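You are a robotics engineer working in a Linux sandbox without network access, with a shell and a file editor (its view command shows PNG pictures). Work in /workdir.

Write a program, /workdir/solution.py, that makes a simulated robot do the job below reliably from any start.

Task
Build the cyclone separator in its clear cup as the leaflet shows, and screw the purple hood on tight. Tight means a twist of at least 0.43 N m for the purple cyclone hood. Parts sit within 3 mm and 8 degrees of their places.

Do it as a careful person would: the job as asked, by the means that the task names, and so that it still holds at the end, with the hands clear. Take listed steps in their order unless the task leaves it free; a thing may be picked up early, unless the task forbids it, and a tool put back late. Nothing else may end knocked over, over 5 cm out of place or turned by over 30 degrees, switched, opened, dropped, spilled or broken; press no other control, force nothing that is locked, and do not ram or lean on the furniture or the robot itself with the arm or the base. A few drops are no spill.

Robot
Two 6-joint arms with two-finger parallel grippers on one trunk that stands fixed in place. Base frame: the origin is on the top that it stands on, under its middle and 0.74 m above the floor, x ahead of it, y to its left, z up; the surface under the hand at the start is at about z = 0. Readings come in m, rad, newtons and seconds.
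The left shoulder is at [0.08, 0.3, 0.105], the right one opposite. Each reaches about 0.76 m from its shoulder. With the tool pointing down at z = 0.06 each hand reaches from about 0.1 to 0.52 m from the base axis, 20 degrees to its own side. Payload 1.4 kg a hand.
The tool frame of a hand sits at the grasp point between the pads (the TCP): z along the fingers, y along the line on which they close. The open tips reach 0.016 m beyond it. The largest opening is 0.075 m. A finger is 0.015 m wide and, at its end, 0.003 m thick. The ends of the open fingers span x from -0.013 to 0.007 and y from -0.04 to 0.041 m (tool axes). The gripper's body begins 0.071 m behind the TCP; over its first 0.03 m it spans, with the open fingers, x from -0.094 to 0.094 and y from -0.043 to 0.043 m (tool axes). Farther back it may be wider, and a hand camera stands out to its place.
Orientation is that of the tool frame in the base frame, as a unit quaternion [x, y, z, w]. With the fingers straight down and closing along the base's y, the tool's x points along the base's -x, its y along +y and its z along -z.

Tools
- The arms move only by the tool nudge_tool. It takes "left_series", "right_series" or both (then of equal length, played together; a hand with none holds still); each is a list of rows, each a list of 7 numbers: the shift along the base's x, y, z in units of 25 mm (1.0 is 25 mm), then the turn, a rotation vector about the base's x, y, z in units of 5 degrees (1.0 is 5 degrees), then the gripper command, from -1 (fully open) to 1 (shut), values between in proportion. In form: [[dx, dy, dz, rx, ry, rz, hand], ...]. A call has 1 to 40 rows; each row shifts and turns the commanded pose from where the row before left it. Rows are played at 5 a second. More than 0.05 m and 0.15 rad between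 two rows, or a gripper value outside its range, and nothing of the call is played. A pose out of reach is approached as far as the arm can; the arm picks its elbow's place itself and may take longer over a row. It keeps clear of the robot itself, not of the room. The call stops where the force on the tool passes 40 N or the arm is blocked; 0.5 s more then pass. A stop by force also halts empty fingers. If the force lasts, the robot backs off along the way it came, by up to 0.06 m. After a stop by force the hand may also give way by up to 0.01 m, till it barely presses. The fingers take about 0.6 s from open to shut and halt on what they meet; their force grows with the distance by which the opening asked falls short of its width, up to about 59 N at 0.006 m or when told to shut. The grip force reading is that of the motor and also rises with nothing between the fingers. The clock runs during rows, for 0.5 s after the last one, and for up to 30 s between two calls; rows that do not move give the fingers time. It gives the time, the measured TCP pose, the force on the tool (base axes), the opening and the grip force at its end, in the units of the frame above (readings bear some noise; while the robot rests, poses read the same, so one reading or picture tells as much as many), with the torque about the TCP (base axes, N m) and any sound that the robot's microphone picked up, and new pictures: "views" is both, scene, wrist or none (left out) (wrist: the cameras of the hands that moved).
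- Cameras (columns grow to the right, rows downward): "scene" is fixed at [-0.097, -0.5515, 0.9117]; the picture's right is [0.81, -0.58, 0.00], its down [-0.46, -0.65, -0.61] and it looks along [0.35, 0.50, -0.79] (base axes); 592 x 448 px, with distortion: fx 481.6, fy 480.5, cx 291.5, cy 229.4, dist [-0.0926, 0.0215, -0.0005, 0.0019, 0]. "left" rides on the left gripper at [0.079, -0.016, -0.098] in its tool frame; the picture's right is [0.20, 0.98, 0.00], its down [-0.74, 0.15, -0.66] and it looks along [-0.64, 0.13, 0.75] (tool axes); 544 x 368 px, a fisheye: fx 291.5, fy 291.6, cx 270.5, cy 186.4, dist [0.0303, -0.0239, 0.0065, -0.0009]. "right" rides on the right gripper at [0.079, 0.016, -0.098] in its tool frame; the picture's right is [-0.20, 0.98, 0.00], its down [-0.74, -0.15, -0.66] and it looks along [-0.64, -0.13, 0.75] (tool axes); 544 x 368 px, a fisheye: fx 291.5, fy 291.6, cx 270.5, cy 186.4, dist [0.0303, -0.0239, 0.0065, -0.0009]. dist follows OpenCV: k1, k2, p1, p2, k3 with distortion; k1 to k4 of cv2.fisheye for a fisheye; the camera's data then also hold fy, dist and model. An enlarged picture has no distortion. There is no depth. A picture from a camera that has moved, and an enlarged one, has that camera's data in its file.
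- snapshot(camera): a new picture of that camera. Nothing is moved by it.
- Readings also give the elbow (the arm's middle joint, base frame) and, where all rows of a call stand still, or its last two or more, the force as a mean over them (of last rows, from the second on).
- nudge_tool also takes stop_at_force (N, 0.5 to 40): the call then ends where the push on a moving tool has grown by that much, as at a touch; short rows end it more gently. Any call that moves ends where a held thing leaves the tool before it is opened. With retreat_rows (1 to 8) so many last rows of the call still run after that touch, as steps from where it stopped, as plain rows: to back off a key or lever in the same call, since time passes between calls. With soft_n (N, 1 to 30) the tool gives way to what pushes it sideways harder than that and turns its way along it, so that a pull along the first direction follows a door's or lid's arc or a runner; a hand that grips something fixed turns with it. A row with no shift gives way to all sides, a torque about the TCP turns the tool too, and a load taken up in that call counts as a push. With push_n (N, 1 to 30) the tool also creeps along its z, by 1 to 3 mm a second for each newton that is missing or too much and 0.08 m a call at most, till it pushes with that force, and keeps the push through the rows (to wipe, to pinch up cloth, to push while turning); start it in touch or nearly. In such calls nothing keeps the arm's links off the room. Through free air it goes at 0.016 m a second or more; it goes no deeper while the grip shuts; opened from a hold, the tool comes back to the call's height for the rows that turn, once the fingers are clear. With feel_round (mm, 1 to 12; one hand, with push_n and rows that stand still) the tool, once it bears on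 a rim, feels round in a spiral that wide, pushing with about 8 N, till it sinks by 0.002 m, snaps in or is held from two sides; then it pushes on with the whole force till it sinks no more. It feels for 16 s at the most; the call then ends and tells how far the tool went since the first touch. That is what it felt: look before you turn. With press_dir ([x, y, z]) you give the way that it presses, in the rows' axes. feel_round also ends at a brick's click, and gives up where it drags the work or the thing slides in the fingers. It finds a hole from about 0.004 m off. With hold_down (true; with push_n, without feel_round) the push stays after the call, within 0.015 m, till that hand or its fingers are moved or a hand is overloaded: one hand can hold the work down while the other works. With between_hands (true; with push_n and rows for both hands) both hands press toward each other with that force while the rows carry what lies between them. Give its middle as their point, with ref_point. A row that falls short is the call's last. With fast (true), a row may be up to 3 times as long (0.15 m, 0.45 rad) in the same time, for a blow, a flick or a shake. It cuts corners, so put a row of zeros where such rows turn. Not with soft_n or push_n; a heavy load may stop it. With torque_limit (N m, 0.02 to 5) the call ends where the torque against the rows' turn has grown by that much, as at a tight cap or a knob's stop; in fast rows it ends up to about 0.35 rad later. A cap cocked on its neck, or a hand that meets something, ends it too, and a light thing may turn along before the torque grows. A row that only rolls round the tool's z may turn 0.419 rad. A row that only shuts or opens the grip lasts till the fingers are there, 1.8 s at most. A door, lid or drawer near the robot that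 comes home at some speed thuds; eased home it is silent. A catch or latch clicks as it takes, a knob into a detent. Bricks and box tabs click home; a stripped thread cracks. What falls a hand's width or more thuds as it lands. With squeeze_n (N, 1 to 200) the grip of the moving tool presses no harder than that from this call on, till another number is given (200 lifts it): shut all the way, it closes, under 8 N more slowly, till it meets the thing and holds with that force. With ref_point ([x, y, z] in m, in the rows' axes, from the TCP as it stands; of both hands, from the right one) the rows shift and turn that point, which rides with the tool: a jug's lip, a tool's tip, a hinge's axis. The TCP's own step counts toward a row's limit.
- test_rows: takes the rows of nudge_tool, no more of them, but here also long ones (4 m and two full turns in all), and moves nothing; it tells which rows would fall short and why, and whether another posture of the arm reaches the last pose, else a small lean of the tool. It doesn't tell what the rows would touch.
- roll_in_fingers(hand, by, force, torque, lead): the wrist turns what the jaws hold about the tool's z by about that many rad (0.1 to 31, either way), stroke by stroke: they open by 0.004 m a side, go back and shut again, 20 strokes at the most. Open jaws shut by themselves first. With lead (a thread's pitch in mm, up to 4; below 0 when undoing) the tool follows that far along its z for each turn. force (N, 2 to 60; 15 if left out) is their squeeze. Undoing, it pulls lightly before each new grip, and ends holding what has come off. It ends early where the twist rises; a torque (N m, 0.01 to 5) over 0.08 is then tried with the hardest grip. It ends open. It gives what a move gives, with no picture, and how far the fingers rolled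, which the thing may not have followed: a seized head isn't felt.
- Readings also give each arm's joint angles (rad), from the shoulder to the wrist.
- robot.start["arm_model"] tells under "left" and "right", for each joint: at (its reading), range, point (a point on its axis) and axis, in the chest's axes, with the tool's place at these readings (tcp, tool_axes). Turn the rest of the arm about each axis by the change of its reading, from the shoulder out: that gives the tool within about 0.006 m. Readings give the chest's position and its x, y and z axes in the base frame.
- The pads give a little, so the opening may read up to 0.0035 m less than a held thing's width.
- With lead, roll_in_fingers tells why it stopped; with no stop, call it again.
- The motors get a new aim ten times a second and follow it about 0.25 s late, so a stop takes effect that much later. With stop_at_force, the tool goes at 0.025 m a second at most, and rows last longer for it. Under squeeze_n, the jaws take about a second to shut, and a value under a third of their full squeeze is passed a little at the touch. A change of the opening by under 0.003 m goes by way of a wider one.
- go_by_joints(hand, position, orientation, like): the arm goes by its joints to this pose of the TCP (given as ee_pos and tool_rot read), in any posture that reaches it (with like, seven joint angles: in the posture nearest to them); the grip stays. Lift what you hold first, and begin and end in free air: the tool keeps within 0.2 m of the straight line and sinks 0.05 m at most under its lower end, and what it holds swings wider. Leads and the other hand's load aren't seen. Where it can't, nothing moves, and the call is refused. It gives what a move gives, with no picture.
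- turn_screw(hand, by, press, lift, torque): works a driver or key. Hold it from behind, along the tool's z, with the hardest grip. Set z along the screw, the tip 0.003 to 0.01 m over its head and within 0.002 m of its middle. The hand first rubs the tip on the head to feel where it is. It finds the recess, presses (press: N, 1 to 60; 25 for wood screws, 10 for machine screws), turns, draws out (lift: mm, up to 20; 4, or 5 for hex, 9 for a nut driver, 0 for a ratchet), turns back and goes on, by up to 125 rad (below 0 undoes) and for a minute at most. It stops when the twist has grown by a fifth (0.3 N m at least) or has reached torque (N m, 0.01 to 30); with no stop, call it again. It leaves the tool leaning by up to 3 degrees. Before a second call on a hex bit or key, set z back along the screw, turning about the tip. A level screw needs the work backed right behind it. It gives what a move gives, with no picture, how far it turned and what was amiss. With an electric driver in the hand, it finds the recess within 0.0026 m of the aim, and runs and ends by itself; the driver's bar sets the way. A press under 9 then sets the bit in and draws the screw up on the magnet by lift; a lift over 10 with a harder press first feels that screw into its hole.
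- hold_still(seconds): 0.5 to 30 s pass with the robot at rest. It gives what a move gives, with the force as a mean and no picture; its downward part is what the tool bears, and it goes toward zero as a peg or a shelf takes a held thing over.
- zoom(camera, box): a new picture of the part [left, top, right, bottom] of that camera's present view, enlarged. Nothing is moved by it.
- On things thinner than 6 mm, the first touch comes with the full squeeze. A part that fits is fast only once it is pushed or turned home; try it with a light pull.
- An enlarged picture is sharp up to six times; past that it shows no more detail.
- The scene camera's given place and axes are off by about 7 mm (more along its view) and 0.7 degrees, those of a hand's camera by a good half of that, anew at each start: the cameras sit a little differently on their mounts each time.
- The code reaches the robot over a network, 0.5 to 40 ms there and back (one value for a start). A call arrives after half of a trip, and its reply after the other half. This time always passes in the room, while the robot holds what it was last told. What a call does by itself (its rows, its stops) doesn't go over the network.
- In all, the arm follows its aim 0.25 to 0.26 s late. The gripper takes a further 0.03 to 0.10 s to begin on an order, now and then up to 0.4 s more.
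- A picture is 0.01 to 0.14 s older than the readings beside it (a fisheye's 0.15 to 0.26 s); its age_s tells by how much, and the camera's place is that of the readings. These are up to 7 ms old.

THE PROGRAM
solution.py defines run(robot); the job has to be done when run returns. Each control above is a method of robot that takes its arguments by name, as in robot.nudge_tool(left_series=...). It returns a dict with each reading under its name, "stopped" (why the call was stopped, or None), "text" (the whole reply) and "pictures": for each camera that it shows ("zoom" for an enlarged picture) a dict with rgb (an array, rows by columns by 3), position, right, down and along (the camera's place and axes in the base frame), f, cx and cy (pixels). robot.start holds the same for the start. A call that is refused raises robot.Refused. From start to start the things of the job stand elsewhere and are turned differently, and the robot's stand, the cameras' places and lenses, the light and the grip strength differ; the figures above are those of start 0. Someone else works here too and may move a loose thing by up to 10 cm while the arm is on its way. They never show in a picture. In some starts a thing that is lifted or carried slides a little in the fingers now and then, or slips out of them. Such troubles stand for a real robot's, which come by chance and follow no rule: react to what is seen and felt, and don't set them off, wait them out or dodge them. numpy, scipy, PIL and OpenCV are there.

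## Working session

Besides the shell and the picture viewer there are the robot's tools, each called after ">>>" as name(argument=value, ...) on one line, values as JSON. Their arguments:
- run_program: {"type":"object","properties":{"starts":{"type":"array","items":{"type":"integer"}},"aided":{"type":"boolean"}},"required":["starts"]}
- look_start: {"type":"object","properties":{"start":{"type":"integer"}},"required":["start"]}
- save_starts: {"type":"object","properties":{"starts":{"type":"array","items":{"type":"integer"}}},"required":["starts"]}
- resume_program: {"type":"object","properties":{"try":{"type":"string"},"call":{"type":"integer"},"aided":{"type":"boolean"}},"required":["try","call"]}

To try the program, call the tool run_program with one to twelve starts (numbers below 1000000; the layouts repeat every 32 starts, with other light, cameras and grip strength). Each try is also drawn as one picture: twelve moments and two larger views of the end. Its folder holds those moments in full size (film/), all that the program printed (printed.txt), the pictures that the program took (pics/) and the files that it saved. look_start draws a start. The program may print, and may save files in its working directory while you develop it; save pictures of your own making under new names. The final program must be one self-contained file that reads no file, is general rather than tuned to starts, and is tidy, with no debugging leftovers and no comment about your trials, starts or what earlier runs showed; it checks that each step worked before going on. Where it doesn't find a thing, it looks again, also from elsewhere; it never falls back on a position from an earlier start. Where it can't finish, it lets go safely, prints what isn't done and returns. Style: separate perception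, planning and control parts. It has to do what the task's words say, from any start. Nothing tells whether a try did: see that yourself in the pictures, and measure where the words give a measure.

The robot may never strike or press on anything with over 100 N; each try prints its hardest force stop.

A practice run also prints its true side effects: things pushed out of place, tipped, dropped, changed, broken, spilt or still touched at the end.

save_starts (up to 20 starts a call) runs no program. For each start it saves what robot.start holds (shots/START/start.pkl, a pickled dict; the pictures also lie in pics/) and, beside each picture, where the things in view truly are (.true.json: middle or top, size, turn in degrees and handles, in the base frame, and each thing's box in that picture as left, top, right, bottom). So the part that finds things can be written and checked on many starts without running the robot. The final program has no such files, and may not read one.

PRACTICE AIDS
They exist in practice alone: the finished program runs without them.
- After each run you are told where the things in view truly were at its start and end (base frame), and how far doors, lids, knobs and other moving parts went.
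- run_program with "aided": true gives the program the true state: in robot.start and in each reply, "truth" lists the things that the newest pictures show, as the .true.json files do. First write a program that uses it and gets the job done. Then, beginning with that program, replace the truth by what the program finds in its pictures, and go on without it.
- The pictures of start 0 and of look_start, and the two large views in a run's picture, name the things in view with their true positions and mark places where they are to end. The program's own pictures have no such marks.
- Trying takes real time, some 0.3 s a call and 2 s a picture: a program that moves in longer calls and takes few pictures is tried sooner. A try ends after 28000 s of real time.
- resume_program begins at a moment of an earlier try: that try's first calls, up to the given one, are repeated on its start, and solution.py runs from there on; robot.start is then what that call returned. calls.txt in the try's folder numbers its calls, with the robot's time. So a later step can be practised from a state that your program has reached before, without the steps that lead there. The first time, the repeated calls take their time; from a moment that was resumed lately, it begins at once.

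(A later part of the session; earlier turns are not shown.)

```bash
cd /workdir && cat dev/variant.sh; cat dev/mkresume.py; cat dev/resumed.py; ls runs | grep -E '^0(48|49|50|51)'; grep -n "PRESS\b\|TOUCH\b\|STROKE_STEP\|THREAD_LEAD" src/*.py | head -30
```

```text
#!/bin/bash
# variant.sh PRESS_mm INWARD_mm SPEED
cd /workdir; cat dev/states.py dev/resumed.py > /tmp/resume_extra.py
cat >> /tmp/resume_extra.py <<F
def tighten(self, arm, stroke):
    out = (place(self.hood.pose) - arm.model.foot) * (1, 1, 0); out /= norm(out)
    while self.lacking > 0.03:
        if self.turned > MOST_TURN: raise Trouble("it does not get tight")
        arm.grip(self.hood)
        angle, end = 0.0, STROKE_STEP * (len(stroke) - 1)
        while self.lacking > 0.03 and angle < end - DEG:
            step = min(np.clip(self.lacking / THREAD_STIFFNESS, 3 * DEG, 20 * DEG), end - angle)
            way = self.tools(rz(-angle - step * np.r_[0.5, 1]) @ stroke[0])
            arm.straight(shift(*-$2*MM*out) @ shift(z=-$1*MM) @ way, $3, touching=True)
            if not arm.holds(HOOD): raise Trouble("the fingers have slipped off")
            angle, self.turned = angle + step, self.turned + step
            self.moments.append(arm.read("moment")[2]); FORCES.append([arm.read('ft_force')@out,arm.read('ft_force')@np.cross((0,0,1),out),arm.read('ft_force')[2]])
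        arm.let_go(openings(HOOD)[0])
        if self.lacking > 0.03: arm.straight(self.tools(stroke[::-4]), TRAVEL)
    builtins.print('turned %.0f last %.2f base %.2f'%(self.turned/DEG,self.moments[-1],np.median(self.moments[:12])),'F',_r(np.mean(FORCES,0)),_r(np.std(FORCES,0)),'out',_r(out))
FORCES=[]
Screwing.tighten=tighten
F
./build.sh dev /tmp/resume_extra.py
"""mkresume.py RUN.START [variant.py] -> /tmp/resume_extra.py : goes on from the moment when the cartridge was accepted"""
exec(open('/workdir/dev/lib.py').read())
import base64
def make(name):
    R=Run(name); L=R.log
    i=max(i for i,e in enumerate(L) if e['name']=='measure_seated' and R.call(i)[1][1].kind is CARTRIDGE)
    _,a,r=R.call(i); v=R.views[a[0].num]
    things=[(t.kind.name,t.pose,t.fixed) for t in a[2]]+[(CARTRIDGE.name,levelled(r.pose,CARTRIDGE.seat*MM),True)]
    calls=[l.split() for l in open(R.dir+'/calls.txt') if l[0].isdigit()]
    call=min(int(c[0]) for c in calls if c[3]=='zoom' and float(c[1])>v['clock']-0.2)
    moves=R.moves; arms={}
    for h,x in v['arms'].items():
        m=min((m for m in moves if m['arm']==h),key=lambda m:np.abs(m['q']-x['readout']).max()+1e-9)
        arms[h]=dict(x,aim=m['aim'],lags=m['lags'])
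    metas={c:next(w['meta'] for w in R.views if w['camera']==c and 'dist' in w['meta']) for c in ('scene','left','right')}
    sizes={c:cv2.imread(R.dir+'/pics/000_%s.png'%c).shape for c in metas}
    scene_pose=[w['pose'] for w in R.views if w['camera']=='scene'][-1]
    tints={}
    for e in range(len(L)):
        if L[e]['name'] in('find','has_left','find_moved','measure_loose'):
            pass
    state=dict(things=things,arms=arms,metas=metas,sizes=sizes,scene_pose=scene_pose,active=v['camera'],true_jig=R.true_jig,
               tints={c:None for c in metas})
    for e in range(i,0,-1):
        _,aa,_=R.call(e); w=aa[0][-1] if isinstance(aa[0],list) and aa[0] else aa[0]
        if isinstance(w,View) and state['tints'][w.info['camera']] is None: state['tints'][w.info['camera']]=w.table_tint
        if e<i-60: break
    state['clock']=v['clock']; print(R.dir.split('/')[-1],'call',call); return state
states=[make(n) for n in sys.argv[1:]]
open('/workdir/dev/states.py','w').write('''
import base64
STATES=pickle.loads(base64.b64decode(%r))
'''%base64.b64encode(pickle.dumps(states)))
KINDS={k.name:k for k in list(globals().values()) if isinstance(k,Kind)}
def report(job,tag):
    link=job.arms['left'].link; link.call('snapshot',camera=job.mover.active.name if job.mover.active else 'scene'); T={}
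    for t in DEV.truth: T.setdefault(t['name'].split()[-1],[]).append(t)
    s=''
    for n in 'cup hood tube skirt shroud deck cone disc cartridge'.split():
        if n in T and (n!='cone' or len(T[n])==6):
            p=(np.mean([t['centre'] for t in T[n]],0)-place(DEV.true_jig))*1000-(16*(n=='cup'),0,0)
            if norm(p[:2])<9: s+=' %s(%.*f,%.*f)'%(n[:2],n=='cone',p[0],n=='cone',p[1])+('y%d'%T[n][0]['yaw'] if n in('cup','deck','cartridge') else '')+('t%d'%T[n][0]['tilt'] if T[n][0]['tilt'] else '')+('z%.0f'%p[2] if n=='hood' else '')
    note('REPORT',tag,s)
    if tag in('begin','end'): builtins.print('%-8s'%tag,s)
def run(robot):
    start=dict(robot.start); S=min(STATES,key=lambda s:abs(s['clock']-start['clock']))
    start['pictures']={c:dict(m,rgb=np.zeros(S['sizes'][c],np.uint8)) for c,m in S['metas'].items()}
    class R:
        def __getattr__(s,n): return getattr(robot,n)
    r=R(); r.start=start
    if 'left_joint angles' not in start: start.update(robot.hold_still(seconds=0.5),pictures=start['pictures'])
    DEV.true_jig=S['true_jig']; job=Job(r)
    for h,x in S['arms'].items():
        a=job.arms[h]; a.calibration.model=ArmModel(a.side,x['mount'],x['errors']); a.calibration.sightings=[0]*3
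        a.trend,a.aim,a.lags=x['trend'],x['aim'],x['lags']; a.opening=x['width']
        if h!=S['active']: a.parking=a.joints
    job.mover.active=job.arms[S['active']]
    job.bench.things=[Thing(KINDS[k],p,f) for k,p,f in S['things']]; job.bench.jig=job.bench.things[0]
    job.eyes.scene_pose=S['scene_pose']
    for c,t in S['tints'].items():
        if t is not None: job.eyes.table_tints[c].append(t)
    job.mover.rise=job.scout.survey=lambda:None
    def after(cls,name,when=lambda *a:True):
        f=getattr(cls,name)
        def g(s,*a,**k):
            out=f(s,*a,**k)
            if when(s,*a): report(job,name)
            return out
        setattr(cls,name,g)
    after(Job,'lower'); after(Arm,'let_go')
    if DETAILED: after(Arm,'grip'); after(Arm,'straight',lambda s,*a:job.screwing and s.load)
    report(job,'begin')
    try: job.run()
    except Exception: print(traceback.format_exc()[-1200:])
    report(job,'end')
DETAILED=False
048_start2072
049_start2072
050_start2061
051_start2070
src/b_shapes.py:221:THREAD_LEAD = 4.3 * MM / (2 * np.pi)
src/d_planning.py:183:STROKE_STEP = 5 * DEG
src/d_planning.py:184:PRESS, TOUCH = 0.007, 0.001     # how far the aim goes beyond a seat: to press home, to set down
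src/d_planning.py:195:    depth: float = PRESS
src/d_planning.py:397:    yaws = -np.arange(72 + 20) * STROKE_STEP
src/f_scouting.py:101:                     kind.period, TOUCH if kind.floats else PRESS)
src/g_job.py:34:        return shift(z=-THREAD_LEAD * self.turned) @ shift(*place(self.hood.pose)) @ grips
src/g_job.py:38:        pressing = shift(z=-PRESS) @ shift(*-DRAW_IN * outward(arm.model, self.hood.pose))
src/g_job.py:43:            angle, end = 0.0, STROKE_STEP * (len(stroke) - 1)
src/g_job.py:58:        for _ in range(int(self.turned / (STROKE_STEP * (len(stroke) - 1)) + 1.5)):
src/g_job.py:61:            self.turned = max(0, self.turned - STROKE_STEP * (len(stroke) - 1))
src/g_job.py:190:        tolerance = (0.6 if spot.depth == TOUCH else 1.2) * MM
src/g_job.py:191:        arm.settle(shift(z=-TOUCH) @ tool, place(arm.load.pose), tolerance)
```

```bash
cd /workdir && cat src/d_planning.py | sed -n 215,411p
```

```text
def openings(kind):
    """The fingers' opening before they grip a part, and when they let it go."""
    width = kind.width * MM
    return min(width + 0.024, FULL_OPENING), width + 0.011


def grips(kind):
    """Tool poses in the part's frame: a row for each way to hold it, a column for each spin."""
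    pitch, side = grid(ALL_PITCHES if kind.lying else PITCHES, (-1, 1) if kind.aside else (0,))
    height = (kind.tips + 5 * np.cos(pitch) + 6.5 * np.abs(np.sin(pitch))) * MM
    ways = shift(0, side * kind.aside * MM, height) @ pointing(0, pitch) @ shift(*-PAD)
    return rz(SPINS) @ ways[:, None]


def posture_cost(space, tools, opening, load=None, target=None):
    """What speaks against each tool pose: tight room, joint limits, a long reach."""
    joints = space.model.solve(tools)
    room = joint_room(joints)
    valid = room > LEAST_ROOM
    cost = np.full(room.shape, np.inf)
    if valid.any():
        clear = space.clearance(joints[valid], opening, load, target)
        reach = norm((place(tools[valid]) - space.model.foot)[:, :2], axis=1)
        cost[valid] = np.where(clear > 0, (0.02 / np.clip(clear, 1e-4, 0.02)) ** 2 - 1, np.inf)
        cost[valid] += (np.maximum(0.15 / room[valid], 1) ** 2 - 1 + ((reach - 0.3) / 0.25) ** 2
                        + (joints[valid][:, 5] / (90 * DEG)) ** 2)
    return cost


def worst_cost(space, stages, opening, target):
    """The highest cost over the stages; the fingers should close along a level line."""
    slant = np.abs(stages[0][..., 2, 1])
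    cost = np.where(slant < np.sin(31 * DEG), (slant / 0.2) ** 2, np.inf)
    for tools in stages:
        cost[joint_room(space.model.solve(tools)) < LEAST_ROOM] = np.inf
    for tools in stages:
        viable = np.isfinite(cost)
        cost[viable] = np.maximum(cost[viable],
                                  posture_cost(space, tools[viable], opening, target=target))
    return cost


def lift_height(space, thing, pose):
    """How far a part has to go straight up from the pose to be free of all else."""
    hull = thing.at(pose).hull
    near = [other for other in space.things if other is not thing
            and norm(other.middle - place(pose)) < other.kind.shape.size + 0.15]
    for height in np.arange(LIFT, 0.1, 0.01):
        if all(other.distance(hull + (0, 0, height)).min() > TIGHT for other in near):
            break
    return height


def pick_cost(space, thing, pose, grip):
    tools = pose @ grip
    lifted = shift(z=lift_height(space, thing, pose)) @ tools
    cost = worst_cost(space, [tools, tools @ BACK_OFF, lifted], openings(thing.kind)[0], thing)
    pitch = np.arctan2(-grip[..., 2, 0], -grip[..., 2, 2])
    return cost + np.minimum(((pitch - 22 * DEG) / (20 * DEG)) ** 2, 6)


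def outward(model, pose):
    """The level direction from the arm's foot to the pose."""
    out = (place(pose) - model.foot) * (1, 1, 0)
    return out / norm(out)


def over_spot(model, kind, spot, grip):
    """The tool with the part over the assembly, leaning it as little as the reach allows."""
    axis = np.cross(outward(model, spot.pose), (0, 0, 1))
    tools = None
    for lean in np.array([18, 12, 6, 0]) * DEG:
        part = spot.above(spot.clear + kind.shape.radius * np.sin(lean))
        option = twist(np.r_[0, 0, 0, axis * lean], place(part)) @ part @ grip
        fits = joint_room(model.solve(option)) > 0.06
        tools = option if tools is None else np.where(fits[..., None, None], option, tools)
    return tools


def place_cost(space, thing, spot, grip):
    tools = spot.pose @ grip
    stages = [tools, tools @ BACK_OFF, spot.above(spot.entry + LOOK_ABOVE) @ grip,
              over_spot(space.model, thing.kind, spot, grip)]
    return worst_cost(space.among(spot.neighbours), stages, openings(thing.kind)[1], thing)


def spin_to(target, pose, period):
    """The turn about the target's axis that it allows and that is nearest to the pose."""
    spin = heading(inv(target) @ pose)
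    return round(spin / period) * period if period else spin


def tool_for(arm, target, period):
    """The tool pose that brings the arm's load to the target with the least turning."""
    return target @ rz(spin_to(target, arm.held.pose, period)) @ inv(arm.load.pose)


def pairings(period):
    """Which spins at the pick (rows) go with which at the place (columns)."""
    if not period:
        return np.zeros((len(SPINS), len(SPINS)))
    return np.where(np.abs(wrap(SPINS[:, None] - SPINS, period)) < DEG, 0, np.inf)


def least_sum(picking, placing):
    """The cost of the best move, from the costs of each way of holding at both its ends."""
    return (picking + placing).min(-1)


class MovePlanner:
    """Finds the best way of bringing parts to spots, in the world as it stands."""

    def __init__(self, spaces):
        self.spaces = spaces
        self.known = {}

    def table(self, cost_of, thing, where):
        """The costs of picking at a pose, or of placing at a spot, by hand, way and spin."""
        grip, picks = grips(thing.kind), cost_of is pick_cost
        pose = where if picks else where.pose
        key = (pose.tobytes(), thing if picks else len(where.neighbours))
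            costs = np.array([cost_of(space, thing, where, grip) for space in self.spaces.values()])
            self.known[key] = np.where(costs < HIGHEST_COST, costs, np.inf)
        return self.known[key] + [space.aversion(pose @ grip) for space in self.spaces.values()]

    def picking(self, things, poses):
        return np.array([self.table(pick_cost, thing, pose).min(2).ravel()
                         for thing, pose in zip(things, poses)])

    def placing(self, thing, spots):
        return np.array([self.table(place_cost, thing, spot).min(2).ravel() for spot in spots])

    def pose_to_grip(self, thing):
        """A lying part that is hard to get at is gripped askew, and turns as the fingers close."""
        if tilt(thing.pose) < 45 * DEG:
            return thing.pose
        pivot = place(thing.pose @ shift(z=thing.kind.tips * MM))
        poses = twist(np.outer(SKEWS, (0, 0, 0, 0, 0, 1)), pivot) @ thing.pose
        return poses[(self.picking(itertools.repeat(thing), poses).min(1)
                      + 20 * np.abs(SKEWS)).argmin()]

    def direct(self, thing, pose, spot):
        """The best single move from the pose to the spot."""
        cost = (self.table(pick_cost, thing, pose)[..., None] + pairings(spot.period)
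                + self.table(place_cost, thing, spot)[:, :, None])
        hand, way, spin, _ = np.unravel_index(cost.argmin(), cost.shape)
        grip = inv(thing.pose) @ pose @ grips(thing.kind)[way, spin]
        return Move(cost.min(), list(self.spaces)[hand], thing, grip, spot)

    def match(self, things, spots):
        """The part and spot to begin with: the pair that would lose most by waiting."""
        crowded = [replace(spot, neighbours=[Thing(things[0].kind, other.pose, fixed=True)
                                             for other in spots if other is not spot])
                   for spot in spots] if len(spots) > 1 else spots
        picking = self.picking(things, [thing.pose for thing in things])[:, None]
        now, later = (np.minimum(least_sum(picking, self.placing(things[0], ends)), HIGHEST_COST)
                      for ends in (spots, crowded))
        urgency = later - 1.5 * now
        i, j = max(zip(*linear_sum_assignment(now + 0.5 * later)), key=lambda pair: urgency[pair])
        return things[i], spots[j]

    def first_move(self, thing, spot, stopovers):
        """The first move on the best way to the spot, which may lead over two stopovers."""
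        pose = self.pose_to_grip(thing)
        direct = self.direct(thing, pose, spot)
        if direct.cost < DETOUR_COST + 6 or not stopovers:
            return direct
        picking = self.picking(itertools.repeat(thing), [other.pose for other in stopovers])
        placing = self.placing(thing, stopovers)
        onward = least_sum(picking, self.placing(thing, [spot])) + DETOUR_COST
        hops = least_sum(picking[:, None], placing) + DETOUR_COST
        onward = np.minimum(onward, (hops + onward).min(1))
        whole = least_sum(self.picking([thing], [pose]), placing) + onward
        if whole.min() < direct.cost:
            return self.direct(thing, pose, stopovers[whole.argmin()])
        return direct


def screwing_stroke(spaces, hood):
    """The hand and the grips, in clockwise order, of the best stroke on the hood."""
    yaws = -np.arange(72 + 20) * STROKE_STEP
    grip = rz(yaws) @ grips(HOOD)[:, :1]
    tools = shift(*place(hood.pose)) @ grip
    best = (np.inf, None, None)
    for hand, space in spaces.items():
        stages = [tools, shift(z=0.006) @ tools, tools @ BACK_OFF]
        cost = worst_cost(space, stages, openings(HOOD)[0], hood)
        cost += ((PITCHES[:, None] - 20 * DEG) / (20 * DEG)) ** 2 + space.aversion(tools)
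        for count in (21, 17, 13, 9):
            worst = np.lib.stride_tricks.sliding_window_view(cost, count, axis=1).max(-1)
            way, first = np.unravel_index(worst.argmin(), worst.shape)
            total = worst[way, first] + 100 / count
            if total < best[0]:
                best = (total, hand, grip[way, first:first + count])
    return best[1:]
```

```bash
cd /workdir && for d in runs/048* runs/049* runs/05[01]*; do echo $d; ls $d | head -20 | tr '\n' ' '; echo; tail -8 $d/printed.txt | cut -c1-260; done; cat dev/stack.py | head -40; tail -75 runs/052_start362/calls.txt | cut -c1-110
```

```text
runs/048_start2072
calls.txt dbg film film.png log.pkl moves.pkl notes.txt pics printed.txt solution.py views.pkl 
straight  cu(0,0)y-91 ho(1,0)z133 tu(0,0) sk(0,1) sh(1,0) de(1,0)y30 co(1.0,-0.3) di(2,0) ca(2,-1)y93
let_go    cu(0,0)y-91 ho(0,0)z133 tu(0,0) sk(0,1) sh(1,0) de(1,0)y31 co(0.8,-0.3) di(1,0) ca(2,0)y93
grip      cu(0,0)y-90 ho(1,0)z133 tu(0,0) sk(0,1) sh(1,0) de(1,0)y31 co(1.2,-0.3) di(2,-1) ca(2,-1)y93
straight  cu(0,0)y-91 ho(0,1)z133 tu(0,1) sk(0,1) sh(1,0) de(1,0)y30 co(1.0,-0.2) di(2,0) ca(2,0)y93
straight  cu(0,0)y-91 ho(0,1)z132 tu(0,1) sk(0,1) sh(1,0) de(1,0)y30 co(1.0,0.2) di(2,0) ca(2,0)y93
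straight  cu(0,0)y-91 ho(1,1)z132 tu(0,1) sk(1,1) sh(1,1) de(1,1)y30 co(1.2,0.5) di(2,0) ca(2,0)y93
let_go    cu(0,0)y-91 ho(0,1)z132 tu(0,1) sk(0,1) sh(1,0) de(1,0)y30 co(1.0,0.2) di(2,0) ca(2,0)y93
end       cu(0,0)y-91 ho(0,1)z132 tu(0,1) sk(0,1) sh(1,0) de(1,0)y30 co(1.0,0.2) di(2,0) ca(2,0)y93
runs/049_start2072
calls.txt dbg film film.png log.pkl moves.pkl notes.txt pics printed.txt solution.py views.pkl 
begin     cu(0,0)y-90 sk(0,1) sh(0,0) de(-1,0)y31 di(0,0) ca(-1,0)y93
turned 454 last 0.64 base 0.07 F [-0.9 -1.0 2.9] [1.3 1.0 1.6] out [1.0 0.2 0.0]
end       cu(0,0)y-91 ho(0,0)z132 sk(1,1) sh(1,0) de(1,0)y30 di(1,1) ca(1,1)y93
runs/050_start2061
calls.txt dbg film film.png log.pkl moves.pkl notes.txt pics printed.txt solution.py views.pkl 
begin     cu(0,0)y-90 tu(0,0) sk(1,0) sh(0,1) de(0,1)y-91 co(-0.5,1.0) di(0,1) ca(0,1)y29
turned 451 last 0.64 base 0.07 F [-0.8 -1.3 3.0] [1.0 1.1 2.1] out [1.0 -0.1 0.0]
end       cu(0,0)y-90 ho(0,0)z132 tu(1,0) sk(1,0) sh(0,0) de(1,1)y-91 co(0.5,1.0) di(0,0) ca(0,0)y27
runs/051_start2070
calls.txt dbg film film.png log.pkl moves.pkl notes.txt pics printed.txt solution.py views.pkl 
begin     cu(0,0)y-90 tu(-1,1) sk(-1,1) sh(1,0) de(0,0)y151 co(-0.2,0.0) di(-1,0) ca(-1,0)y152
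turned 452 last 0.67 base 0.09 F [-0.6 -0.6 1.5] [2.0 0.8 1.5] out [0.6 -0.8 0.0]
end       cu(-1,0)y-91 ho(0,0)z132 tu(-1,1) sk(-1,1) sh(0,0) de(0,0)y150 co(-0.3,0.0) di(-1,0) ca(-1,0)y152
"""true offsets (mm) of cup and stack after each inspection"""
exec(open('/workdir/dev/lib.py').read())
for d in [d for n in sys.argv[1:] for d in sorted(glob.glob('/workdir/runs/%03d_start*'%int(n)))]:
    name='%d.%s'%(int(d.split('/')[-1][:3]),d.split('start')[-1]); R=Run(name); s=name
    for i,e in enumerate(R.log):
        if e['name']!='measure_seated': continue
        _,a,r=R.call(i); k=a[1].kind
        if k not in (DECK,DISC,CARTRIDGE,HOOD): continue
        T={t['name'].split()[-1]:(np.array(t['centre'][:2])-place(R.true_jig)[:2])*1000 for t in R.views[a[0].num]['truth']}
        s+=' | %s:'%k.name.split()[-1][:4]+' '.join('%s(%d,%d)'%(n[:2],*np.round(T[n])) for n in ('shroud','deck','disc','cartridge') if n in T and norm(T[n])<9)
    print(s)
462 441.7 s nudge_tool
463 441.7 s zoom
464 442.8 s test_rows
465 447.1 s nudge_tool
466 449.2 s nudge_tool
467 449.2 s zoom
468 449.4 s zoom
469 450.6 s nudge_tool
470 451.5 s nudge_tool
471 452.8 s nudge_tool
472 454.5 s nudge_tool
473 455.7 s nudge_tool
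474 456.6 s nudge_tool
475 457.5 s nudge_tool
476 458.4 s nudge_tool
477 459.6 s nudge_tool
478 460.5 s nudge_tool
479 461.2 s nudge_tool
480 462.5 s nudge_tool
481 464.2 s nudge_tool
482 464.2 s zoom
483 465.9 s nudge_tool
484 466.0 s test_rows
485 468.3 s nudge_tool
486 470.2 s nudge_tool
487 471.5 s nudge_tool
488 473.1 s nudge_tool
489 474.8 s nudge_tool
490 476.5 s nudge_tool
491 478.2 s nudge_tool
492 479.0 s nudge_tool
493 480.3 s nudge_tool
494 483.6 s nudge_tool
495 485.1 s nudge_tool
496 486.6 s nudge_tool
497 488.2 s nudge_tool
498 489.7 s nudge_tool
499 491.2 s nudge_tool
500 491.9 s nudge_tool
501 493.3 s nudge_tool
502 496.6 s nudge_tool
503 497.9 s nudge_tool
504 499.4 s nudge_tool
505 500.9 s nudge_tool
506 502.5 s nudge_tool
507 504.2 s nudge_tool
508 504.9 s nudge_tool
509 506.2 s nudge_tool
510 509.5 s nudge_tool
511 510.9 s nudge_tool
512 512.4 s nudge_tool
513 513.9 s nudge_tool
514 515.4 s nudge_tool
515 516.9 s nudge_tool
516 517.7 s nudge_tool
517 519.0 s nudge_tool
518 522.3 s nudge_tool
519 523.8 s nudge_tool
520 525.3 s nudge_tool
521 526.9 s nudge_tool
522 528.4 s nudge_tool
523 530.1 s nudge_tool
524 530.8 s nudge_tool
525 532.1 s nudge_tool
526 535.5 s nudge_tool
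527 536.8 s nudge_tool
528 538.3 s nudge_tool
529 539.8 s nudge_tool
530 541.6 s nudge_tool
531 542.7 s nudge_tool
532 543.4 s nudge_tool
533 544.7 s nudge_tool
534 546.6 s nudge_tool
535 546.7 s test_rows
536 553.1 s nudge_tool
```

```bash
cd /workdir && sed -n 150,262p src/b_shapes.py; sed -n 60,135p src/f_scouting.py
```

```text
    dabs: np.ndarray = None
    period: float = 0.0     # the turn after which it looks the same; 0 if round
    tips: float = 0.0       # height of the fingertips on it
    width: float = 0.0      # what the fingers read when they hold it
    slack: float = 3.5      # by how much that reading may differ
    aside: float = 0.0      # distance of a pinched wall from its axis
    squeeze: float = 200.0  # newtons
    seat: float = 0.0       # height of its foot when it is built in
    entry: float = 0.0      # height of its foot when it first has to fit closely
    clear: float = 0.0      # height of its foot for passing over the assembly
    floats: bool = False    # whether it stays where it is put, as its seat does not centre it
    leeway: tuple = (3,)    # how far off it may appear in its seat, from try to try
    askew: float = 3.0      # by how many degrees it may appear turned there
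    lying: tuple = ()       # tilt (degrees) and height of its foot when on its side


TUBE = Kind(
    "grey dust tube",
    Shape([(20.1, 0, SMOOTH), (25.5, 0), (25.5, 43.2), (23, 43.2, SMOOTH), (23, 65.7),
           (22, 67, SMOOTH), (20.1, 67), (20.1, 0, SMOOTH)], bands=[(0, 25.5, 0, 67)]),
    "grey", dabs((17, 14), (17, 32), (17, 52)),
    tips=49, width=47.5, slack=6, seat=14, entry=34, clear=104, lying=(90, 25.5))
SKIRT = Kind(
    "orange dust skirt",
    Shape([(50, 0), (50, 3), (27, 15.5), (27, 28), (23.6, 28), (23.6, 13), (50, 0, SMOOTH)],
          bands=[(0, 50, 0, 6), (0, 44, 6, 13), (0, 30, 13, 28)]),
    "orange", dabs((44, 6), (34, 12)),
    tips=18, width=52.7, seat=45, entry=89, clear=104)
SHROUD = Kind(
    "mesh shroud",
    Shape([(46, 0), (48.6, 0), (48.6, 24, SMOOTH), (55.2, 24), (57, 30, SMOOTH), (60.5, 30),
           (60.5, 32), (56, 32, SMOOTH), (56, 50), (54.4, 50), (53, 33.2, SMOOTH), (46, 33.2),
           (46, 0, SMOOTH)], bands=[(46, 49, 0, 24), (46, 60.5, 24, 33), (53, 56, 33, 50)]),
    "black", dabs((48, 14), (56, 30), (55, 42)),
    tips=37, width=3, slack=2.1, aside=54.5, seat=59, entry=89, clear=104)
DECK = Kind(
    "white cone deck",
    Shape([(0, 0), (52, 0), (52, 6), (7.9, 6), (7.9, 19.4), (0, 19.4)], holes=six(35, 10, 6),
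          rings=six(35, 10, 0), bands=[(0, 52, 0, 6), (0, 8, 6, 20)]),
    "white", dabs((48, 6), (18, 6)),
    period=60 * DEG, tips=9, width=14.5, seat=92, entry=109, clear=124, floats=True)
CONE = Kind(
    "yellow cyclone cone",
    Shape([(0, 0), (4.4, 0), (9.5, 24, SMOOTH), (9.5, 30, SMOOTH), (12, 30), (12, 54), (9.1, 54),
           (9.1, 27, SMOOTH), (0, 27)], bands=[(0, 9.5, 0, 30), (0, 12, 30, 54)]),
    "yellow", dabs((3, 16), (6, 31), (6, 43), (10, 52)),
    tips=42, width=22.3, squeeze=15, seat=68, entry=98, clear=138, floats=True, leeway=(4,),
    askew=6, lying=(76, 4.3))
DISC = Kind(
    "blue vortex disc",
    Shape([(0, 9), (50, 9), (50, 12.3), (10.9, 12.3), (10.9, 32.5), (8.4, 36), (0, 36)],
          holes=six(35.2, 3.9, 12.5), bands=[(0, 50, 0, 13), (0, 11, 13, 36)]),
    "blue", dabs((44, 13), (22, 13)),
    period=60 * DEG, tips=19, width=20.4, seat=113, entry=122, clear=138, floats=True,
    leeway=(1.5, 1.75, 2))
CARTRIDGE = Kind(
    "small pleated cartridge",
    Shape([(11.5, 0, SMOOTH), (27, 0), (27, 3.7), (27, 26.6), (27, 30), (12.6, 30),
           (11.5, 29, SMOOTH), (11.5, 0, SMOOTH)], bands=[(0, 27, 0, 30)]),
    "charcoal", dabs((20, 8), (20, 26)),
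    tips=12, width=52.9, seat=126, entry=149, clear=164, floats=True,
    leeway=(1.3, 1.5, 1.7, 1.9), lying=(90, 27))
HOOD = Kind(
    "purple cyclone hood",
    Shape([(0, 0), (65, 0), (65, 12.2), (65, 51, SMOOTH), (63, 55.3, SMOOTH), (34.2, 81.8, SMOOTH),
           (20.4, 81.8), (20.4, 106), (15.8, 106), (15.8, 81.8, SMOOTH), (0, 81.8)],
          bands=[(0, 65, 0, 58), (0, 58, 58, 70), (0, 45, 70, 82), (0, 21, 82, 106)]),
    "purple", dabs((52, 25), (48, 55)),
    tips=85, width=40.1, seat=85.5, entry=109, clear=174, leeway=(5,))
BUILD_ORDER = [TUBE, SKIRT, SHROUD, DECK] + 6 * [CONE] + [DISC, CARTRIDGE, HOOD]
HOLE_CIRCLE = 35 * MM
THREAD_LEAD = 4.3 * MM / (2 * np.pi)

JIG = Kind(
    "jig with the clear cup",
    Shape([(0, 10.2), (61, 10.2), (61, 21.2), (0, 21.2)],
          rings=[(x, y, 9.7, 3.9) for x in (-68, 92) for y in (-68, 68)]
          + [(0, 0, 89, 61), (0, 0, 89.6, 58)],
          boxes=[((-78, 102), (-78, 78), (0, 8.6))] + [(x, y, (8.6, 25)) for x, y in (
              ((-73.5, -61.8), (-13.8, 13.8)), ((-13.8, 13.8), (61.8, 73.5)),
              ((-13.8, 13.8), (-73.5, -61.8)), ((61.5, 90), (9.8, 21.4)),
              ((61.5, 90), (-21.4, -9.8)))],
          bands=[(58, 61, 9, 89), (0, 58, 9, 21)],
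          blocks=[((61, 93), (-9, 9), (9, 80)), ((93, 102), (-13, 13), (9, 25))]),
    "wood", np.c_[tuple(grid((-66, -45, 45, 66), (-66, -52, 52, 66), [9]))] * MM, period=2 * np.pi)
STAND_HOLES = [(x, y, 40, 10) for x in (-25, 25) for y in (-50, 0, 50)]
STAND = Kind("cone stand", Shape(rings=STAND_HOLES, boxes=[((-50, 50), (-75, 75), (0, 40))]),
             "wood", dabs((42, 15), (42, 38), (8, 40)), period=np.pi)
MAST = Kind("camera mast", Shape(bands=[(0, 52, 0, 45), (0, 35, 45, 90), (0, 15, 90, 200)]))
MAST_COVERS = [np.array(balls) * MM for balls in (
    [(0, 0, 25, 52)], [(0, 0, 60, 28), (-160, 0, 540, 28)], [(-110, 0, 650, 95)])]
ARM_FOOT = Kind("foot of an arm", Shape(blocks=[((-38, 38), (-100, 100), (0, 20))],
                                        bands=[(0, 48, 0, 140)]))
LEAFLET_ZONE = Kind("zone of the leaflet, behind the jig", Shape(
    blocks=[((247 + z * 0.566, 460), (-212, 212), (z, z + 22)) for z in range(0, 265, 22)]))
NEIGHBOUR_ZONES = Kind("neighbouring workplaces, beside the jig", Shape(
    blocks=[(x, sorted((side * y, side * 1200)), (0, top)) for side in (-1, 1)
            for x, y, top in (((-200, 500), 465, 65), ((170, 500), 620, 280))]))

FINGER_ROWS = [(12.5, 2.5, (2, -6)), (6, 3, (1.5, -6, -14)), (-2, 3.5, (1, -10, -23)),
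               (-13, 4.5, (0, -12, -24, -36)), (-28, 8, (-3, -22, -41, -60)),
               (-48, 13, (-10, -33, -56, -79))]
FINGER_EDGES = [((4.8, 40.8, 13.7), (4.3, 45.7, -12.3)), ((4.3, 45.7, -12.3), (3.2, 62.1, -48.9)),
                ((4.7, 37.7, 14.1), (-6.5, 37.1, 12.0)), ((-6.5, 37.1, 12.0), (-56.9, 41.4, -27.2))]
OPEN_FINGERS = Kind("open fingers", Shape(
    lines=np.vstack([FINGER_EDGES, np.multiply(FINGER_EDGES, (1, -1, 1))]),
    blocks=[((-57, 5), (-62, 62), (-49, 15))]))
PAD = np.array([-2, 0, 10]) * MM


def finger_balls(opening):
    """Balls (x, y, z, r) in the tool frame that fill the two fingers."""
    return np.array([(x, side * (opening / MM / 2 + r), z, r) for side in (-1, 1)

    def loose(self, kind):
        return [thing for thing in self.things if thing.kind is kind and not thing.fixed]

    def but(self, thing):
        return [other for other in self.things if other is not thing]

    def over_cup(self, thing):
        return norm((thing.middle - place(self.jig.pose))[:2]) < CUP_RADIUS

    def leeway(self, kind):
        """How far off its seat a part may appear; a little more each time that it is redone."""
        return kind.leeway[:self.redone[kind] + 1][-1] * MM

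    def missing(self):
        """How many of each kind have not been found."""
        lacking = {kind: max(1, BUILD_ORDER.count(kind)) - sum(t.kind is kind for t in self.things)
                   for kind in SEARCH_ORDER}
        return {kind: count for kind, count in lacking.items() if count > 0}

    def lose(self, thing):
        self.things, self.lost[thing.kind] = self.but(thing), thing

    def hiding_places(self):
        """Points at which the missing things may be, and how likely each is."""
        table = table_points(*self.region, 0.025) + (0, 0, 0.02)
        table = table[distance_on_table(table, self.known) > 0.005]
        points, weights = [table], [np.full(len(table), 1 / len(table))]
        top = self.assembly[-1].hull[:, 2].max()
        for last in self.sought:
            near = np.exp(-(norm((table - last.middle)[:, :2], axis=1) / 0.12) ** 2) + 1e-9
            points += [table, circle(HOLE_CIRCLE, 8, top + 0.005) + place(self.jig.pose)]
            weights += [3 * near / near.sum(), np.full(8, 2 if self.over_cup(last) else 0.1)]
        return np.vstack(points), np.concatenate(weights)

    def seats(self, kind):
        """The places in the assembly that are open to a part of this kind."""
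        axis = self.jig.pose @ shift(z=kind.seat * MM) @ rz(np.pi / 2)
        holes = circle(HOLE_CIRCLE, 6) if kind is CONE else np.zeros((1, 3))
        taken = [place(thing.pose) for thing in self.assembly if thing.kind is kind]
        return [Spot(pose, (kind.entry - kind.seat) * MM, (kind.clear - kind.seat) * MM, True,
                     kind.period, TOUCH if kind.floats else PRESS)
                for pose in axis @ shift(*holes.T)
                if all(norm(place(pose) - other) > 0.015 for other in taken)]

    def stopovers(self, thing, pose):
        """Spots near the pose where the part may be put down, to be gripped anew."""
        kind = thing.kind
        points = table_points((0.32, place(self.jig.pose)[1]), 0.2, 0.36, 0.04)
        room = distance_on_table(points, self.but(thing) + self.surroundings)
        points = points[room > kind.shape.size + 0.025]
        points = points[np.argsort(norm(points - place(pose), axis=1))]
        spots = [Spot(shift(*point)) for point in points[::len(points) // 12 + 1]]
        if kind is CONE:
            spots = [Spot(stand.pose @ shift(x * MM, y * MM, 0.010), 0.030, 0.048)
                     for stand in self.loose(STAND) for x, y, _, _ in STAND_HOLES]
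            spots = [spot for spot in spots if all(
                norm(place(spot.pose) - place(cone.pose)) > 0.015 for cone in self.loose(CONE))]
        if kind.lying and tilt(pose) > 45 * DEG:
            spots += [Spot(lying) for point in points[:32:8]
                      for lying in resting_poses(kind, point, True)[::3]]
        return spots


# =============================================================================
# The job: taking pictures
# =============================================================================

class Eyes:
    """Takes pictures, and knows where their cameras were and what the robot covers."""

    def __init__(self, link, arms, bench):
        self.link, self.arms, self.bench = link, arms, bench
        self.first_pictures = link.readings["pictures"]
        self.scene_pose = reported_pose(self.first_pictures["scene"])
        self.table_tints = {camera: [] for camera in self.first_pictures}
```

```bash
cd /workdir && cut -c1-120 runs/048_start2072/printed.txt | sed 's/ tu([^)]*)//; s/ sk([^)]*)//' | head -60; for r in 049_start2072 050_start2061 051_start2070; do grep REPORT runs/$r/notes.txt | sed 's/ tu([^)]*)//; s/ sk([^)]*)//' | cut -c1-130; echo; done
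```

```text
begin     cu(0,0)y-90 sh(0,0) de(-1,0)y31 co(-0.7,0.2) di(0,0) ca(-1,0)y93
grip      cu(0,0)y-90 sh(0,0) de(-1,0)y31 co(-0.7,0.2) di(0,0) ca(-1,0)y93
lower     cu(0,0)y-90 ho(1,0)z139 sh(0,0) de(0,1)y31 co(-0.3,0.2) di(0,0) ca(0,0)y94
let_go    cu(0,0)y-90 ho(0,0)z138 sh(0,0) de(0,0)y31 co(-0.3,-0.0) di(0,0) ca(0,0)y94
grip      cu(0,0)y-90 ho(0,0)z138 sh(0,0) de(0,0)y31 co(-0.3,-0.0) di(0,0) ca(0,0)y94
straight  cu(0,0)y-90 ho(0,0)z138 sh(0,0) de(0,1)y31 co(-0.3,0.2) di(0,0) ca(0,0)y94
straight  cu(0,0)y-91 ho(0,1)z138 sh(0,1) de(0,1)y30 co(-0.5,0.7) di(0,1) ca(0,1)y93
straight  cu(0,0)y-91 ho(1,0)z138 sh(1,1) de(0,1)y30 co(0.2,0.7) di(1,0) ca(1,0)y93
straight  cu(0,0)y-91 ho(1,0)z138 sh(0,0) de(0,1)y30 co(-0.2,0.5) di(0,0) ca(0,0)y93
let_go    cu(0,0)y-91 ho(0,0)z137 sh(0,0) de(0,1)y30 co(-0.2,0.5) di(0,0) ca(0,0)y93
grip      cu(0,0)y-90 ho(0,0)z137 sh(1,0) de(0,1)y31 co(-0.2,0.5) di(1,0) ca(0,0)y93
straight  cu(0,0)y-91 ho(0,1)z137 sh(0,1) de(0,1)y30 co(-0.2,0.7) di(0,0) ca(0,0)y93
straight  cu(0,0)y-91 ho(0,1)z137 sh(1,1) de(0,1)y30 co(0.0,0.5) di(1,0) ca(0,0)y93
straight  cu(0,0)y-91 ho(1,0)z137 sh(1,0) de(1,1)y30 co(0.5,0.5) di(1,0) ca(1,0)y93
straight  cu(0,0)y-91 ho(1,0)z137 sh(1,0) de(1,0)y30 co(0.5,0.3) di(1,0) ca(1,0)y93
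let_go    cu(0,0)y-91 ho(0,0)z136 sh(1,0) de(1,1)y30 co(0.5,0.5) di(1,0) ca(1,0)y93
grip      cu(0,0)y-90 ho(0,0)z136 sh(1,0) de(1,1)y31 co(0.5,0.3) di(1,0) ca(1,0)y93
straight  cu(0,0)y-91 ho(0,0)z136 sh(1,0) de(1,1)y30 co(0.5,0.5) di(1,0) ca(1,0)y93
straight  cu(0,0)y-91 ho(0,1)z136 sh(1,0) de(1,1)y30 co(0.5,0.5) di(1,0) ca(1,0)y93
straight  cu(0,0)y-91 ho(1,0)z136 sh(1,0) de(1,0)y30 co(0.8,0.3) di(1,0) ca(1,0)y93
straight  cu(0,0)y-91 ho(1,0)z135 sh(1,0) de(1,0)y30 co(0.7,0.3) di(1,0) ca(1,0)y93
let_go    cu(0,0)y-91 ho(0,0)z135 sh(1,0) de(1,0)y30 co(0.5,0.3) di(1,0) ca(1,0)y93
grip      cu(0,0)y-90 ho(0,0)z135 sh(1,0) de(1,0)y30 co(0.5,0.2) di(1,0) ca(1,0)y93
straight  cu(0,0)y-91 ho(0,1)z135 sh(1,0) de(0,1)y30 co(0.3,0.5) di(1,0) ca(1,0)y93
straight  cu(0,0)y-91 ho(0,1)z134 sh(1,0) de(1,1)y30 co(0.5,0.5) di(1,0) ca(1,0)y93
straight  cu(0,0)y-91 ho(1,1)z135 sh(1,0) de(1,1)y30 co(1.0,0.5) di(1,0) ca(2,0)y93
straight  cu(0,0)y-91 ho(1,0)z134 sh(1,0) de(1,0)y30 co(1.0,-0.2) di(1,0) ca(2,-1)y93
let_go    cu(0,0)y-91 ho(0,0)z134 sh(1,0) de(1,0)y30 co(0.5,0.3) di(1,0) ca(1,0)y93
grip      cu(0,0)y-91 ho(0,1)z134 sh(1,0) de(1,0)y30 co(0.5,0.3) di(1,0) ca(1,0)y93
straight  cu(0,0)y-91 ho(0,1)z134 sh(1,0) de(1,0)y30 co(0.5,0.3) di(1,0) ca(1,0)y93
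straight  cu(0,0)y-91 ho(1,0)z134 sh(1,0) de(1,0)y30 co(1.0,0.3) di(2,0) ca(2,0)y93
straight  cu(0,0)y-91 ho(1,0)z134 sh(1,0) de(1,0)y30 co(1.2,-0.3) di(2,0) ca(2,-1)y93
straight  cu(0,0)y-91 ho(1,0)z133 sh(1,0) de(1,0)y30 co(1.0,-0.3) di(2,-1) ca(2,-1)y93
straight  cu(0,0)y-91 ho(1,0)z133 sh(1,0) de(1,0)y30 co(1.0,-0.3) di(2,0) ca(2,-1)y93
let_go    cu(0,0)y-91 ho(0,0)z133 sh(1,0) de(1,0)y31 co(0.8,-0.3) di(1,0) ca(2,0)y93
grip      cu(0,0)y-90 ho(1,0)z133 sh(1,0) de(1,0)y31 co(1.2,-0.3) di(2,-1) ca(2,-1)y93
straight  cu(0,0)y-91 ho(0,1)z133 sh(1,0) de(1,0)y30 co(1.0,-0.2) di(2,0) ca(2,0)y93
straight  cu(0,0)y-91 ho(0,1)z132 sh(1,0) de(1,0)y30 co(1.0,0.2) di(2,0) ca(2,0)y93
straight  cu(0,0)y-91 ho(1,1)z132 sh(1,1) de(1,1)y30 co(1.2,0.5) di(2,0) ca(2,0)y93
let_go    cu(0,0)y-91 ho(0,1)z132 sh(1,0) de(1,0)y30 co(1.0,0.2) di(2,0) ca(2,0)y93
end       cu(0,0)y-91 ho(0,1)z132 sh(1,0) de(1,0)y30 co(1.0,0.2) di(2,0) ca(2,0)y93
 567.5 REPORT begin  cu(0,0)y-90 sh(0,0) de(-1,0)y31 di(0,0) ca(-1,0)y93
 594.7 REPORT lower  cu(0,0)y-90 ho(1,1)z139 sh(1,0) de(0,1)y31 di(1,0) ca(0,0)y93
 596.9 REPORT let_go  cu(0,0)y-90 ho(0,0)z138 sh(0,0) de(0,1)y31 di(0,0) ca(0,0)y93
 616.0 REPORT let_go  cu(0,0)y-90 ho(0,0)z137 sh(0,0) de(0,1)y31 di(0,0) ca(0,0)y93
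 630.6 REPORT let_go  cu(0,0)y-91 ho(0,0)z136 sh(1,0) de(0,0)y30 di(1,0) ca(1,0)y93
 644.9 REPORT let_go  cu(0,0)y-91 ho(0,0)z135 sh(1,0) de(0,0)y30 di(1,0) ca(1,0)y93
 659.3 REPORT let_go  cu(0,0)y-91 ho(0,0)z134 sh(1,0) de(0,0)y30 di(1,0) ca(1,0)y93
 672.5 REPORT let_go  cu(0,0)y-91 ho(0,0)z133 sh(1,0) de(0,0)y30 di(1,0) ca(1,0)y93
 684.2 REPORT let_go  cu(0,0)y-91 ho(0,0)z132 sh(1,0) de(1,0)y30 di(1,1) ca(1,1)y93
 686.0 REPORT end  cu(0,0)y-91 ho(0,0)z132 sh(1,0) de(1,0)y30 di(1,1) ca(1,1)y93

 493.4 REPORT begin  cu(0,0)y-90 sh(0,1) de(0,1)y-91 co(-0.5,1.0) di(0,1) ca(0,1)y29
 525.6 REPORT lower  cu(0,0)y-90 ho(0,0)z138 sh(0,1) de(0,2)y-91 co(-0.5,1.3) di(0,1) ca(0,1)y28
 527.7 REPORT let_go  cu(0,0)y-90 ho(0,0)z138 sh(0,1) de(0,2)y-91 co(-0.5,1.7) di(0,1) ca(0,1)y28
 545.5 REPORT let_go  cu(0,0)y-91 ho(0,0)z137 sh(1,1) de(0,2)y-92 co(0.3,1.7) di(0,1) ca(1,1)y28
 558.3 REPORT let_go  cu(0,0)y-91 ho(0,0)z136 sh(1,1) de(1,2)y-92 co(0.3,1.0) di(0,1) ca(1,1)y28
 571.4 REPORT let_go  cu(0,0)y-91 ho(0,0)z135 sh(1,1) de(1,1)y-91 co(0.3,1.0) di(0,1) ca(1,1)y28
 585.4 REPORT let_go  cu(0,0)y-91 ho(0,1)z134 sh(1,1) de(1,2)y-92 co(0.5,1.0) di(0,1) ca(1,1)y28
 599.5 REPORT let_go  cu(0,0)y-91 ho(0,0)z133 sh(1,1) de(1,1)y-91 co(0.5,1.0) di(1,1) ca(1,0)y28
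 611.9 REPORT let_go  cu(0,0)y-90 ho(0,0)z132 sh(0,0) de(1,1)y-91 co(0.5,1.0) di(0,0) ca(0,0)y27
 613.6 REPORT end  cu(0,0)y-90 ho(0,0)z132 sh(0,0) de(1,1)y-91 co(0.5,1.0) di(0,0) ca(0,0)y27

 590.3 REPORT begin  cu(0,0)y-90 sh(1,0) de(0,0)y151 co(-0.2,0.0) di(-1,0) ca(-1,0)y152
 626.9 REPORT lower  cu(0,0)y-90t1 ho(1,1)t1z139t1t1 sh(1,1)t1 de(0,0)y151t1 co(0.0,1.0)t1 di(0,1)t1 ca(0,1)y153t1
 629.0 REPORT let_go  cu(0,0)y-90 ho(0,0)z138 sh(0,0) de(0,0)y151 co(-0.3,0.3) di(-1,1) ca(-1,0)y153
 658.1 REPORT let_go  cu(0,0)y-91 ho(0,0)z137 sh(0,0) de(0,0)y150 co(-0.2,0.7) di(-1,0) ca(-1,0)y152
 673.4 REPORT let_go  cu(0,0)y-91 ho(0,0)z136 sh(0,0) de(0,0)y150 co(-0.2,0.3) di(-1,0) ca(-1,0)y152
 688.5 REPORT let_go  cu(0,0)y-90 ho(0,0)z134 sh(0,0) de(0,0)y150 co(-0.3,-0.2) di(-1,0) ca(-1,0)y152
 703.5 REPORT let_go  cu(-1,0)y-90 ho(0,0)z133 sh(0,0) de(-1,0)y150 co(-1.0,-0.3) di(-1,-1) ca(-2,-1)y152
 715.4 REPORT let_go  cu(-1,0)y-91 ho(0,0)z132 sh(0,0) de(0,0)y150 co(-0.3,0.0) di(-1,0) ca(-1,0)y152
 717.1 REPORT end  cu(-1,0)y-91 ho(0,0)z132 sh(0,0) de(0,0)y150 co(-0.3,0.0) di(-1,0) ca(-1,0)y152
```

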